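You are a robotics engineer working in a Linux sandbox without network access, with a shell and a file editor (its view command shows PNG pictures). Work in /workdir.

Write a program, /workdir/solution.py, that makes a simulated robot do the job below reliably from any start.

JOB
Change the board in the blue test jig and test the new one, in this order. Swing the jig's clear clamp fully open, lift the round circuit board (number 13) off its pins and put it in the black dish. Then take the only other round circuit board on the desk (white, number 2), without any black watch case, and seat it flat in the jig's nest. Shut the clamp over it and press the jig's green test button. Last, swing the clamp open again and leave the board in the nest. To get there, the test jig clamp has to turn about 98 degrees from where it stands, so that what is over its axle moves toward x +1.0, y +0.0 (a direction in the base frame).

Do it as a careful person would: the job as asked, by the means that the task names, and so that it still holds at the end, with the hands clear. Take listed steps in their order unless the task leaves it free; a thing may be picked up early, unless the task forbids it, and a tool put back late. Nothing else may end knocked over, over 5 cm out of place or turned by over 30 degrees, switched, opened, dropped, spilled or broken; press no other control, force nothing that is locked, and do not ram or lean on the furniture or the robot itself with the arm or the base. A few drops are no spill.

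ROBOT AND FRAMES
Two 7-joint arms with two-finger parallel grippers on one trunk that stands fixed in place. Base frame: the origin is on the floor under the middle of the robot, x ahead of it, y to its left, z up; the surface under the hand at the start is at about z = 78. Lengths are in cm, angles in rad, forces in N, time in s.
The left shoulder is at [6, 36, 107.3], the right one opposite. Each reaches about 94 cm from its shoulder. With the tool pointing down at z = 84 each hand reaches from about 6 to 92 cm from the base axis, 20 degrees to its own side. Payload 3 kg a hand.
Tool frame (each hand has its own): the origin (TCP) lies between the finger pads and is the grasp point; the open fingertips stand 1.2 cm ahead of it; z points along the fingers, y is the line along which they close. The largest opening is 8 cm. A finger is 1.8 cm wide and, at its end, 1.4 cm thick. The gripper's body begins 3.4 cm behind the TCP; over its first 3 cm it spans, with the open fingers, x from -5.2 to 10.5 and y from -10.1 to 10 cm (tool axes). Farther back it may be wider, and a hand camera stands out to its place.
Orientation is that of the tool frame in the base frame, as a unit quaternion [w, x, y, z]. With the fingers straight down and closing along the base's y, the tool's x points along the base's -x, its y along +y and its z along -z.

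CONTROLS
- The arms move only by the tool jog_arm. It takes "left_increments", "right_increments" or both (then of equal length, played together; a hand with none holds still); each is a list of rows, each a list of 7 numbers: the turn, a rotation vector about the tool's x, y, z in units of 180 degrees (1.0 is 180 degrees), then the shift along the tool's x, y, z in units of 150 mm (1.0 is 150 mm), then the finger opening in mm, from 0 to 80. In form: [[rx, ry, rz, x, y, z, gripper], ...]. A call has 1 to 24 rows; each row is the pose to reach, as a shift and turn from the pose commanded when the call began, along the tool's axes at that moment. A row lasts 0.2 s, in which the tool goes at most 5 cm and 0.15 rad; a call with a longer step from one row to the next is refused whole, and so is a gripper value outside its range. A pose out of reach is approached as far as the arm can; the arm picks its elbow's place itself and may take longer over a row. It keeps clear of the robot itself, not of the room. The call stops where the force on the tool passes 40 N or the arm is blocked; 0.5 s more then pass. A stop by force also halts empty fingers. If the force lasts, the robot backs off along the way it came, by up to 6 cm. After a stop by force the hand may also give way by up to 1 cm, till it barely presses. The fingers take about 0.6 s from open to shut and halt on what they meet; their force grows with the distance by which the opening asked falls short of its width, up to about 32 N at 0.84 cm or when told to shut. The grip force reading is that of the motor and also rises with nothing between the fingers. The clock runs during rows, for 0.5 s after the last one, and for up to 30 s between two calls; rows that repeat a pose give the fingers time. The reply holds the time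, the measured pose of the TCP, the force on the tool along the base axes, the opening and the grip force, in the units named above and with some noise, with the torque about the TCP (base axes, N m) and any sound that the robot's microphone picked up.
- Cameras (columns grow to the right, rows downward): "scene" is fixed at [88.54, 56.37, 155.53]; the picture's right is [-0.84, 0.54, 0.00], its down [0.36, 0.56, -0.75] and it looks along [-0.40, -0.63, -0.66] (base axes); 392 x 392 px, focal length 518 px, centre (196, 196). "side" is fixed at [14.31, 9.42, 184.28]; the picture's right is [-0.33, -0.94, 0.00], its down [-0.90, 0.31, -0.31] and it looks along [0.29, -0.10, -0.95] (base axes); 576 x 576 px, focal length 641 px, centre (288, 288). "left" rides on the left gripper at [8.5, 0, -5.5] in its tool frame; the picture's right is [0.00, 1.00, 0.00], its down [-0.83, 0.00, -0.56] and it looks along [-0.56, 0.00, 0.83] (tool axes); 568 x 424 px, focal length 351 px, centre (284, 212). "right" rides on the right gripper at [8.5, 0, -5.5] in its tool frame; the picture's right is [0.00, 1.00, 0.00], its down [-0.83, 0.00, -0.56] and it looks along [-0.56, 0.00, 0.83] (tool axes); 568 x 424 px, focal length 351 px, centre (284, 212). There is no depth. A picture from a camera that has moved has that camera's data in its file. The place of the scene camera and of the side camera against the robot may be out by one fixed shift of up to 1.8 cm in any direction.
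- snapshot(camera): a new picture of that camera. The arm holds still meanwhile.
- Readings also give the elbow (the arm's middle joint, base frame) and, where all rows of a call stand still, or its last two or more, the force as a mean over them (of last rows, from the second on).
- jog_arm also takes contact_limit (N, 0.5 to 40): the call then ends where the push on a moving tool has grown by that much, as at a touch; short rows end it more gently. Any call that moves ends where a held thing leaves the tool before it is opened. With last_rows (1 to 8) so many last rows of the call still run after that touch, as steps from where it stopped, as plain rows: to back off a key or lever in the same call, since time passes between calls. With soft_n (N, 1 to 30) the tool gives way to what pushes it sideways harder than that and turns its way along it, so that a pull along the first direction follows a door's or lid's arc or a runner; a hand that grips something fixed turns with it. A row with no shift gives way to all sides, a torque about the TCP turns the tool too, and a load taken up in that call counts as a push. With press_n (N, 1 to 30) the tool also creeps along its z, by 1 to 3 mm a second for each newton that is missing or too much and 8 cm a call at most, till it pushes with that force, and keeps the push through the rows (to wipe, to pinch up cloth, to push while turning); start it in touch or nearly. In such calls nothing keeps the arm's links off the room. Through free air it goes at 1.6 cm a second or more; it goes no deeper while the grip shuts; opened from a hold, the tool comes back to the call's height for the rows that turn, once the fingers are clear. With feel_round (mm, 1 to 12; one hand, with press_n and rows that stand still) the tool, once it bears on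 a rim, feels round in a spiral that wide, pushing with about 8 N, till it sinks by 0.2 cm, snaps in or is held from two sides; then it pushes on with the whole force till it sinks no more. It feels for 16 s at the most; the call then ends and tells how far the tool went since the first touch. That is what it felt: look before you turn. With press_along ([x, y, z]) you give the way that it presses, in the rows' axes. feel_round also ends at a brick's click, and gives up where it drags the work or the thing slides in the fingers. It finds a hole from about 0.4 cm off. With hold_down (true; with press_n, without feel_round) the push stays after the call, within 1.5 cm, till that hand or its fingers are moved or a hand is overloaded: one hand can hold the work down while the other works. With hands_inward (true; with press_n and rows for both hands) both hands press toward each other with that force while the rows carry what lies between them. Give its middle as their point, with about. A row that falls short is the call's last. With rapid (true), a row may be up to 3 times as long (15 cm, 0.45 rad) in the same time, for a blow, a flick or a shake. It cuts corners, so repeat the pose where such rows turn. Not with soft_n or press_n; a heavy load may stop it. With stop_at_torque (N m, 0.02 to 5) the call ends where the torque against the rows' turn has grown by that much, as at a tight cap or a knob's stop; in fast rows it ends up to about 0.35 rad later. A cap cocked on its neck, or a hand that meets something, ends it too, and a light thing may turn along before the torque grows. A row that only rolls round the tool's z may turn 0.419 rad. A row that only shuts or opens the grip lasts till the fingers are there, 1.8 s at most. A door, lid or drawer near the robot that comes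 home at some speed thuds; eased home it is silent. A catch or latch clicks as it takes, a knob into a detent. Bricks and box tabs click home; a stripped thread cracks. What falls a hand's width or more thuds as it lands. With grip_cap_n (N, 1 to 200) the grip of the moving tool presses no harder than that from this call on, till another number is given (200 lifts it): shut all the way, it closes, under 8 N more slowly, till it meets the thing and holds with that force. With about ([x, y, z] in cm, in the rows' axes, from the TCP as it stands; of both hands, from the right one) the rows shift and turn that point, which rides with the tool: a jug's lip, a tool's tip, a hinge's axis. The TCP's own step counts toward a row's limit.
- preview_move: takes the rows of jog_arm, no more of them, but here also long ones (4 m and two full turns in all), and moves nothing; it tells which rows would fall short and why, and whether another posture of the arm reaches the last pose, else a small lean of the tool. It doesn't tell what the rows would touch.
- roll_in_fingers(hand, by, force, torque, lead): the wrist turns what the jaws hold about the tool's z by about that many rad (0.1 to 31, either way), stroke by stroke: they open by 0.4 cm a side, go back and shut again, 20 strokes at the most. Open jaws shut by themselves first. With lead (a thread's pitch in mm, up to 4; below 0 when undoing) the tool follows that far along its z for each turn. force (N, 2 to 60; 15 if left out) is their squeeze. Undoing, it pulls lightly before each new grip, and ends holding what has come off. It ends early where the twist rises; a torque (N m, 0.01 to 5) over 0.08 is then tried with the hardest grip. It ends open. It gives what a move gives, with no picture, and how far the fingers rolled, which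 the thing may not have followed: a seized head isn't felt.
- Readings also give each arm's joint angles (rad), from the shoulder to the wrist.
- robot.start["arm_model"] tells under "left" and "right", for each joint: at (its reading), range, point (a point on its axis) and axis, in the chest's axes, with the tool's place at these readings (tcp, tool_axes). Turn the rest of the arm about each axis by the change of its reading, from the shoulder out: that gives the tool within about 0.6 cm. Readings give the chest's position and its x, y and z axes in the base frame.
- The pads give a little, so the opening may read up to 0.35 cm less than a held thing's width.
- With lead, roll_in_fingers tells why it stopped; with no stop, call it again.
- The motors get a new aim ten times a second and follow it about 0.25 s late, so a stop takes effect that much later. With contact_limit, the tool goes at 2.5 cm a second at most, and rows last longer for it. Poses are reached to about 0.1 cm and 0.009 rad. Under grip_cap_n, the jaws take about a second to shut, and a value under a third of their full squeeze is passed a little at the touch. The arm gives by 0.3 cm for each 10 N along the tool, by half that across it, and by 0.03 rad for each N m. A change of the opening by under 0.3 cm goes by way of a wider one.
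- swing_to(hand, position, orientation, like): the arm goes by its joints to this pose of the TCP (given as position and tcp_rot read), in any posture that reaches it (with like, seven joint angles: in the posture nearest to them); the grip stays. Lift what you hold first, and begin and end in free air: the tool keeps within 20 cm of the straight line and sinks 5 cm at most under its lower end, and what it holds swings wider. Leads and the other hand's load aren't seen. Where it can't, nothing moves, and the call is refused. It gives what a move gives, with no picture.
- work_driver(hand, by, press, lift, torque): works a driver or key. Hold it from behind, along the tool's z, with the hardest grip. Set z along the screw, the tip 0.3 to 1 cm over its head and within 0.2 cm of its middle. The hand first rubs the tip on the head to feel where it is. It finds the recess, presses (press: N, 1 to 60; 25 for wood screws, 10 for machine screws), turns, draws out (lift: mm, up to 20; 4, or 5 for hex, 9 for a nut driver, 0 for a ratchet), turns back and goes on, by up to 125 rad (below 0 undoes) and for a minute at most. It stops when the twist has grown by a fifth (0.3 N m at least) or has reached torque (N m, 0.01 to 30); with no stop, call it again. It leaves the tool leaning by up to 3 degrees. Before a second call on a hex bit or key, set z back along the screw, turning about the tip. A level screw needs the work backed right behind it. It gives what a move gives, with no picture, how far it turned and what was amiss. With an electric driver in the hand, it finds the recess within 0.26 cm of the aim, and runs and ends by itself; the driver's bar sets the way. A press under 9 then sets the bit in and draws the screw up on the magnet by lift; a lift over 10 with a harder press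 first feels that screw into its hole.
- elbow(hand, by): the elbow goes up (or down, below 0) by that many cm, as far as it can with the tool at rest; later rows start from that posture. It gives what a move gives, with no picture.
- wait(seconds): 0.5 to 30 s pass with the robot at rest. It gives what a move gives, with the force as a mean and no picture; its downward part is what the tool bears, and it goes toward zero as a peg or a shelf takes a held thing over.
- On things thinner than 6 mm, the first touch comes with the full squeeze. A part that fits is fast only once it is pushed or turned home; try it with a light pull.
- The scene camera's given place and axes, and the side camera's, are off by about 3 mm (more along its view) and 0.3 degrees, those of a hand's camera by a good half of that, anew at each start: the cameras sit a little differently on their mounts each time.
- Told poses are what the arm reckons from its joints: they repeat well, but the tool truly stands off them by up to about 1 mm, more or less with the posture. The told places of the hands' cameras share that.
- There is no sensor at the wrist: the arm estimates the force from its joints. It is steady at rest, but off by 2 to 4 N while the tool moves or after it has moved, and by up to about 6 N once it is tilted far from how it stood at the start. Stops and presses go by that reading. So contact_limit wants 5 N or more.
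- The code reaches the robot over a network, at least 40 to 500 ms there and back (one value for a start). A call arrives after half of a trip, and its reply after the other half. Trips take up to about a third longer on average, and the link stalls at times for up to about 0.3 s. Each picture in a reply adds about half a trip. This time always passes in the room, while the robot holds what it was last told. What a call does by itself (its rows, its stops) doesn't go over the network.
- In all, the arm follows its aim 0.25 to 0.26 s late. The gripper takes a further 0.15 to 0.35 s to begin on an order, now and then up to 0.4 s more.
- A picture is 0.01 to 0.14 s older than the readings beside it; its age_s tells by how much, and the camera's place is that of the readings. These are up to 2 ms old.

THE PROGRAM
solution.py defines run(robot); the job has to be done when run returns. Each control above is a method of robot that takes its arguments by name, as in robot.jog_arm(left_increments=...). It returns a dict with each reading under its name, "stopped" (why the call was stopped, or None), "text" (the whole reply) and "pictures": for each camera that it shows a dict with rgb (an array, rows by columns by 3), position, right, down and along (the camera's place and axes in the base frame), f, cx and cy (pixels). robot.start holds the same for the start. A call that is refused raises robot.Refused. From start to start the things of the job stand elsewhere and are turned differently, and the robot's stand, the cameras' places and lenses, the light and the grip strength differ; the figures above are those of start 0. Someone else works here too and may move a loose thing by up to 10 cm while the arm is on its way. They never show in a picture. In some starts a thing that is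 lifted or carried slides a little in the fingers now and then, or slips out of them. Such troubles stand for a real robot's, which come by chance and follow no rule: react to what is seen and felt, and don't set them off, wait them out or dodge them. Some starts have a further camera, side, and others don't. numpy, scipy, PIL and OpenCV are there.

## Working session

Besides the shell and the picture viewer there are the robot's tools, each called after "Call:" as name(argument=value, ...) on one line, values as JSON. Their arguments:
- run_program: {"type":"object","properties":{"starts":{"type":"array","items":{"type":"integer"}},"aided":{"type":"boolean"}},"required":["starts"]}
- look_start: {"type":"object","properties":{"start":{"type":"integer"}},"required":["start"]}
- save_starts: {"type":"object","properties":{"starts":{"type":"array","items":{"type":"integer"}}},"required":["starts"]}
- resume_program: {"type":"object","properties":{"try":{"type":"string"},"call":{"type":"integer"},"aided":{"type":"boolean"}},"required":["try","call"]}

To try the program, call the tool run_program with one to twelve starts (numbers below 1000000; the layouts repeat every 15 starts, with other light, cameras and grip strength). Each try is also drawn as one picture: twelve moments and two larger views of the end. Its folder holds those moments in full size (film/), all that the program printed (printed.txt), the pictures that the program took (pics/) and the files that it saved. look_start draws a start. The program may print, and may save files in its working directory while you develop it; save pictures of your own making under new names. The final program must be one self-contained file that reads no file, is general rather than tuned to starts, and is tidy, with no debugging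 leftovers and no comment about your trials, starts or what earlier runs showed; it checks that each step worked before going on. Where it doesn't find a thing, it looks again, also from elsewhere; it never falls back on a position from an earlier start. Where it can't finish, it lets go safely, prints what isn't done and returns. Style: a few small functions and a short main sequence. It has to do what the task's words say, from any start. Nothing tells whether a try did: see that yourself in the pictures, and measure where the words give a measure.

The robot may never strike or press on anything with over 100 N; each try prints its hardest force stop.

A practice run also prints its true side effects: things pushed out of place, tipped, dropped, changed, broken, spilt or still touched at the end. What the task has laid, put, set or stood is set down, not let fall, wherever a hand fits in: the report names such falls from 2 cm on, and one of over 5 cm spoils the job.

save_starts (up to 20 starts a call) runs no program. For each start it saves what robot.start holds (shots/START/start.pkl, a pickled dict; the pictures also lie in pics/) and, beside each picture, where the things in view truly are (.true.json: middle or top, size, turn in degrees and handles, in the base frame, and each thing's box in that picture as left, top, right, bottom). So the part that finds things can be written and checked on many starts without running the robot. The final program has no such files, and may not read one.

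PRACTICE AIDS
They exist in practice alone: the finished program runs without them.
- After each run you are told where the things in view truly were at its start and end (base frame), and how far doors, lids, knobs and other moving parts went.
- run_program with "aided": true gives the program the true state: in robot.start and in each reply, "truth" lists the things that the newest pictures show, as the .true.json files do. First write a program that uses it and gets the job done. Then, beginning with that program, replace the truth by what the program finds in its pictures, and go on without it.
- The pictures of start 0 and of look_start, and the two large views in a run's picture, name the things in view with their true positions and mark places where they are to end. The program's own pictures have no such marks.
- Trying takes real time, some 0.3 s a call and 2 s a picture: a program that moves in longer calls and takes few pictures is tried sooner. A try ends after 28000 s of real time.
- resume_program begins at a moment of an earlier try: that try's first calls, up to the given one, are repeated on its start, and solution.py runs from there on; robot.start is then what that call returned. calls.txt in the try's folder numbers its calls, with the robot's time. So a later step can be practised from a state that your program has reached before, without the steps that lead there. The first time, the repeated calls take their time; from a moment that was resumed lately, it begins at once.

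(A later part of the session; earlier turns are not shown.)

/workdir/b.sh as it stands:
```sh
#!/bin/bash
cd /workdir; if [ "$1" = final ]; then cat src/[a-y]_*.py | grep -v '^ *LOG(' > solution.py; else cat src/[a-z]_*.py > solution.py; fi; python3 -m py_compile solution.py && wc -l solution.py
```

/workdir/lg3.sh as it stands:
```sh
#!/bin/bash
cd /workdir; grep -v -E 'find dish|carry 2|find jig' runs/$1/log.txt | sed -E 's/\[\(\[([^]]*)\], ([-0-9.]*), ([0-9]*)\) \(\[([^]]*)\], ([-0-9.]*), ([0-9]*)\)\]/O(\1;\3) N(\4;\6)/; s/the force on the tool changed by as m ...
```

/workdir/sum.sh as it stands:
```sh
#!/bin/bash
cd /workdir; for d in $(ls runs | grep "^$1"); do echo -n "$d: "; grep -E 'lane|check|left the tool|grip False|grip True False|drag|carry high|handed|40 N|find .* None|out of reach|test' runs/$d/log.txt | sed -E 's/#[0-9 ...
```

View /workdir/m_seat.png

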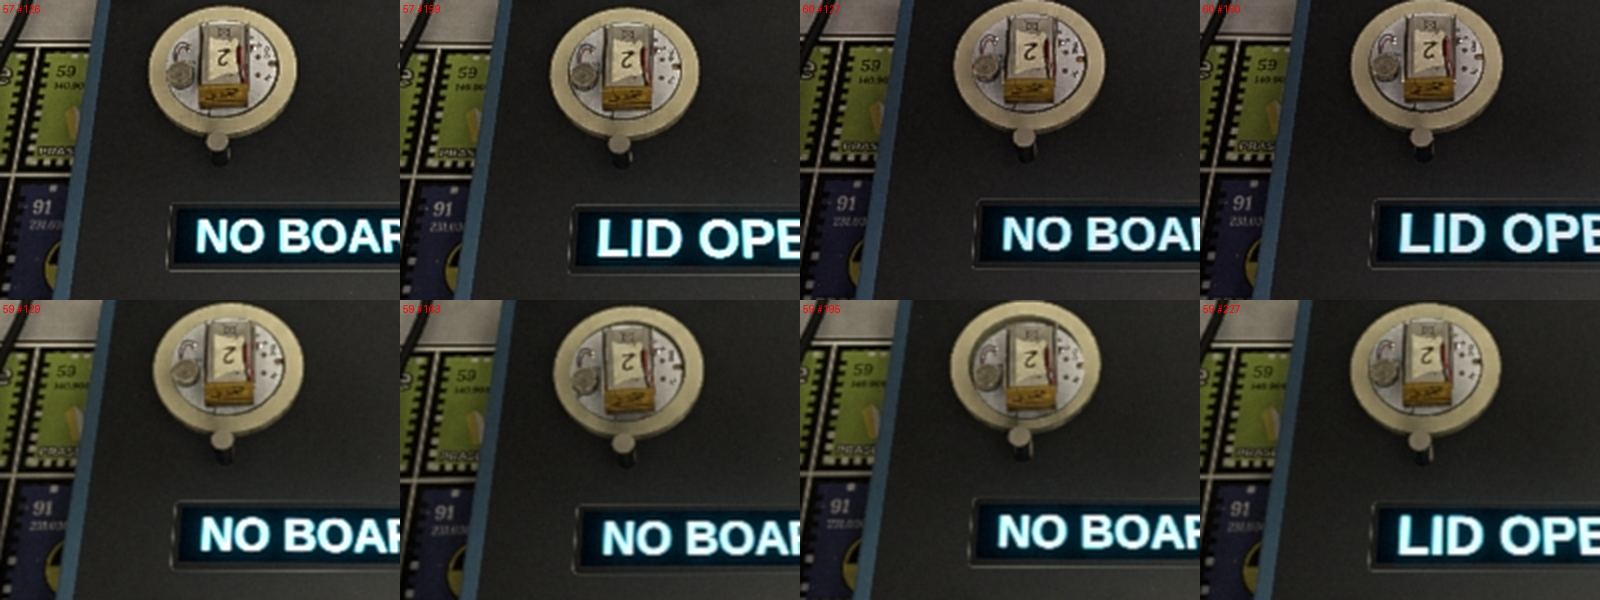

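```bash
cd /workdir && ./b.sh && for d in runs/0{39,40,42,44,46}_*; do grep -E 'over nest|[0-9] nest|check' $d/log.txt | sed -E 's/#[0-9]+ t=[0-9]+ +//; s/over nest ([a-z]+) \[[^]]*\] /\n\1 /; s/^nest //; s/check ([A-Z]+) [A-Z]+ \[.*\)\] /\1 /; s/  +/ /g' | tr '\n' ' ' | sed -E 's/(left|right)/\n\1/g' | grep -v '^ *$' | sed "s|^|${d#runs/} |"; done | cut -c1-140 | awk '{print}' | sed 's/_start/ /' | tail -45
```

```text
1136 solution.py
039 11 right [ -0.11 -0.01 0.5 180.02] [ -0.08 -0.01 0.09 179.99] LID [ -0.02 -0.03 0.1 180.41] 
039 9 right [ -0.05 -0.08 0.46 -179.72] [ -0.43 -0.24 0.06 179.36] NO [ -0.28 -0.12 0.1 178.42]  
039 9 left [ -0.14 -0.02 0.4 180.06] [ -0.01 -0.05 0.07 180.09] LID [ 0.01 -0.03 0.1 184.21] 
040 13 right [ -0.08 -0.03 0.43 179.82] [ -0.05 -0.07 0.07 -179.65] LID [ -0.01 -0.03 0.1 -178.15] 
040 30 right [ 0.01 0.01 0.4 179.76] [ -0.23 -0.05 0.1 -179.01] NO [ -0.1 -0.1 0.1 -178.31]  
040 30 left [ -0.01 -0.01 0.46 -180.04] [ -0.07 -0.04 0.05 -179.47] LID [ -0.04 -0.02 0.1 -178.46] 
040 31 right [ -0.07 -0. 0.41 179.92] [ -0.04 -0.01 0.08 -179.59] LID [ 0. 0. 0.1 -180.75] 
040 32 left [-0.06 -0.01 0.46 90.13] [-0.13 -0.08 -0.08 90.36] LID [-0.03 0.02 0.1 89.68] 
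040 33 right [ -0.02 -0.04 0.45 179.77] [ -0.03 -0.08 0.08 179.87] LID [ 0.01 -0.01 0.1 180.81] 
040 34 left [-0.07 -0.08 0.44 89.9 ] [-0.1 -0.1 0.05 90.62] LID [-0. 0.01 0.1 89.56] 
040 35 right [ -0.1 0.06 0.39 -179.74] [ -0.07 -0.02 0.07 -179.09] LID [ -0.01 -0.01 0.1 -179.31] 
040 36 right [ -0.09 0.02 0.42 -179.52] [ -0.15 -0.04 0.14 -179.85] LID [ -0. -0.02 0.1 -181.09] 
044 37 right [ -0.01 -0.03 0.44 -179.68] [ 0.02 -0.08 0.08 -179.15] LID [ -0.01 -0.03 0.1 -178.97] 
044 38 right [ -0.03 -0.04 0.5 -179.84] [ -0.07 -0.05 -0.03 -179.42] LID [ -0. -0.03 0.1 -179.81] 
044 39 right [ -0.01 -0.02 0.45 -179.99] [ -0.06 0.01 0.08 -180.01] LID [ 0. -0.04 0.1 -180.31] 
044 40 right [ -0.13 -0.01 0.49 180.06] [ -0.11 -0.04 0.04 179.91] LID [ -0.01 -0.01 0.1 176.7 ] 
044 41 right [ -0.09 -0.03 0.47 -180.23] [ -0.1 -0.16 0.11 -179.72] LID [ 0.01 -0.01 0.1 -180.95] 
044 42 right [ -0.02 0.01 0.42 -179.72] [ 0.04 -0.03 -0.19 -179.62] LID [ -0.01 -0.05 0.1 -180.45] 
044 43 right [ 0.01 -0.01 0.4 179.71] [ 0.05 -0.06 0.05 -179.79] LID [ -0.02 -0.03 0.1 -179.08] 
044 44 right [ -0.15 0.04 0.49 179.88] [ -0.12 -0.05 0.11 -179.6 ] NO [ -0.02 0.02 0.1 -180.49]  
044 44 left [ -0.09 -0.08 0.41 180.04] [ 0.01 0.08 -0.01 180.09] LID [ -0.01 -0.03 0.1 180.65] 
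046 2 right [ -0.02 -0.04 0.53 131.4 ] [ -0.04 -0.11 0. 131.35] NO [ 0.07 0.02 0.1 131.23]  
046 2 left [ -0.1 0.08 0.4 131.3 ] [ 0.05 0.01 -0.04 131.32] LID [ -0.02 -0. 0.1 131.05] 
```

Call:
run_program(starts=[59], aided=true)

```text
start 59: the program ran to its end; ended at 445 s after 206 calls; force stops 0; side effects: none; picture: runs/049_start59/film.png
truly, at the start (base frame, cm): test jig clamp middle [66.7, 16.5, 83.7], turned to 0.0 degrees (shut 0.0, open 100.0); circuit board middle [66.7, 16.5, 82.5], turned -90.0 degrees; parts dish middle [41.4, 20.1, 79.2], turned 67.0 degrees; circuit board middle [74.6, -15.7, 79.5], turned -90.0 degrees; test jig nest top [66.7, 16.5, 82.0], turned -90.0 degrees; test jig test button middle [58.4, 13.5, 82.1], slid to -0.0 (shut 0.0, open 0.2); charger power switch middle [53.7, 44.9, 81.7], slid to 0.0 (shut 0.0, open 1.2); charger middle [56.5, 36.5, 79.7], turned -90.0 degrees; twin-tip probe middle [68.0, 39.9, 78.6], turned -90.0 degrees; test jig flash button middle [58.4, 17.9, 82.1], slid to -0.0 (shut 0.0, open 0.2); probe lead middle [73.4, 43.5, 78.7]; multimeter dial middle [73.1, 53.5, 82.1], turned to 0.0 degrees (shut 0.0, open 120.0); wristwatch middle [67.1, -15.2, 80.2], turned -90.0 degrees; test jig erase button middle [58.4, 9.1, 82.1], slid to -0.0 (shut 0.0, open 0.2); first part of the stud strap middle [68.2, -11.6, 79.6], turned to -0.3 degrees (shut -40.0, open 40.0); test jig power switch middle [54.5, 12.9, 82.7], slid to 1.2 (shut 0.0, open 1.2)
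truly, at the end (base frame, cm): test jig clamp middle [71.0, 16.4, 87.1], turned to 100.0 degrees (shut 0.0, open 100.0); circuit board middle [41.5, 20.0, 78.8], turned -89.0 degrees; parts dish middle [41.4, 20.1, 79.2], turned 67.0 degrees; circuit board middle [66.7, 16.5, 82.5], turned -41.0 degrees; test jig nest top [66.7, 16.5, 82.0], turned -90.0 degrees; test jig test button middle [58.4, 13.5, 82.1], slid to -0.0 (shut 0.0, open 0.2); charger power switch middle [53.7, 44.9, 81.7], slid to 0.0 (shut 0.0, open 1.2); charger middle [56.5, 36.5, 79.7], turned -90.0 degrees; top gift box lid middle [73.2, -44.5, 94.5], turned to -0.0 degrees (shut 0.0, open 150.0); top gift box middle [73.5, -44.6, 91.8], turned -96.0 degrees; build list middle [56.0, -25.7, 78.0], its own corners [[51.8, -14.5, 78.0], [48.9, -35.3, 78.0], [60.3, -36.9, 78.0], [63.2, -16.1, 78.0]], 100% lying open; test jig flash button middle [58.4, 17.9, 82.1], slid to -0.0 (shut 0.0, open 0.2); test jig power switch middle [54.5, 12.9, 82.7], slid to 1.2 (shut 0.0, open 1.2); middle gift box middle [73.9, -44.1, 86.3], turned -94.0 degrees; twin-tip probe middle [68.0, 39.9, 78.6], turned -90.0 degrees; bottom gift box lid middle [73.1, -43.9, 83.4], turned to -0.0 degrees (shut 0.0, open 150.0)
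truly, parts that move: test jig clamp turns from 0 (shut) to 100 (open) degrees: 0 at the start, 0 to 100 on the way, 100 at the end; test jig test button slides from 0 (shut) to 2 (open) mm: -0 at the start, -0 to 2 on the way, -0 at the end; charger power switch slides from 0 (shut) to 12 (open) mm: 0 at the start, 0 to 0 on the way, 0 at the end; test jig flash button slides from 0 (shut) to 2 (open) mm: -0 at the start, -0 to -0 on the way, -0 at the end; multimeter dial turns from 0 (shut) to 120 (open) degrees: 0 at the start, 0 to 0 on the way, 0 at the end; test jig erase button slides from 0 (shut) to 2 (open) mm: -0 at the start, -0 to -0 on the way, -0 at the end; first part of the stud strap turns from -40 (shut) to 40 (open) degrees: -0.3 at the start, -0.3 to -0.3 on the way, -0.3 at the end; test jig power switch slides from 0 (shut) to 12 (open) mm: 12 at the start, 12 to 12 on the way, 12 at the end
```

```bash
cd /workdir && ./lg3.sh 049_start59 150 | grep -E 'pick|refit|nest|check|grip' | cut -c1-150
```

```text
#10 t=64 pick -90 [66.96 16.48 82.41 88.91] [0.15 0.11] [0.3 0.23 0.36 0.45]
#10 t=76 grip True True 2.81 [-0.03 0.02 -0.02]
#22 t=172 pick 180 [ 74.68 -15.74 79.45 131.09] [0.37 0.51] [0.52 0.6 0.71 0.66]
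#22 t=184 grip True True 1.39 [-0.01 0.06 -0.03]
#23 t=199 refit [-0. -0.03 -0.11] 0.16 [0.39 0.49 0.57 0.17]
#23 t=206 over nest right [66.85 16.47 82.31 -0.34] [ -0.11 0.03 0.47 180.14]
#23 t=211 STOP row 3 (right hand): it sank and bears again, or is held from two [lay_in_nest put_down] [67.37 16.31 84.05] z [ 0.36 0. -0.93] y [0.01 
#23 t=211 nest [ -0.06 -0.06 0.07 180.1 ]
#24 t=229 check NO BOARD [([66.7, 16.5, 82.5], -41.0, 0)] [ -0.08 0. 0.1 180.49]
#28 t=250 pick 180 [ 66.81 16.49 82.57 -179.24] [-0.11 -0.12] [0.44 0.65 0.65 0.44]
#28 t=262 grip True True 1.39 [ 0.02 -0.01 0.07]
#29 t=267 refit [-0. 0. 0.07] 0.68 [0.42 0.37 0.53 0.18]
#29 t=274 over nest left [66.88 16.49 82.44 -0.29] [ -0.06 -0.02 0.36 179.82]
#29 t=282 STOP row 3 (left hand): it sank and bears again, or is held from two [lay_in_nest put_down] [67.2 16.35 84.07] z [ 0.35 -0.01 -0.94] y [ 0.0
#29 t=282 nest [ -0.34 -0.01 0.06 179.58]
#30 t=288 check NO BOARD [([66.4, 16.4, 82.6], -42.0, 2)] [ -0.3 -0.08 0.1 179.36]
#34 t=309 pick 180 [ 66.48 16.4 82.64 -180.58] [-1.16 0.56] [0.48 0.6 0.62 0.48]
#34 t=321 grip True True 1.39 [0.03 0.01 0.02]
#35 t=326 refit [-0. -0.02 0.04] -0.25 [0.41 0.34 0.45 0.3 ]
#35 t=333 over nest left [66.91 16.5 82.43 -0.33] [ -0.03 -0.01 0.44 180.1 ]
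#35 t=341 STOP row 3 (left hand): it sank and bears again, or is held from two [lay_in_nest put_down] [67.48 16.41 84.05] z [ 0.35 0. -0.94] y [-0. 1.
#35 t=341 nest [ -0.1 0.03 0.06 180.1 ]
#36 t=350 check LID OPEN [([66.8, 16.5, 82.5], -41.0, 0)] [ 0.01 -0.02 0.1 181.05]
```

```bash
cd /workdir && ./b.sh final && cmp solution.py final_v2.py && echo same
```

```text
1075 solution.py
same
```

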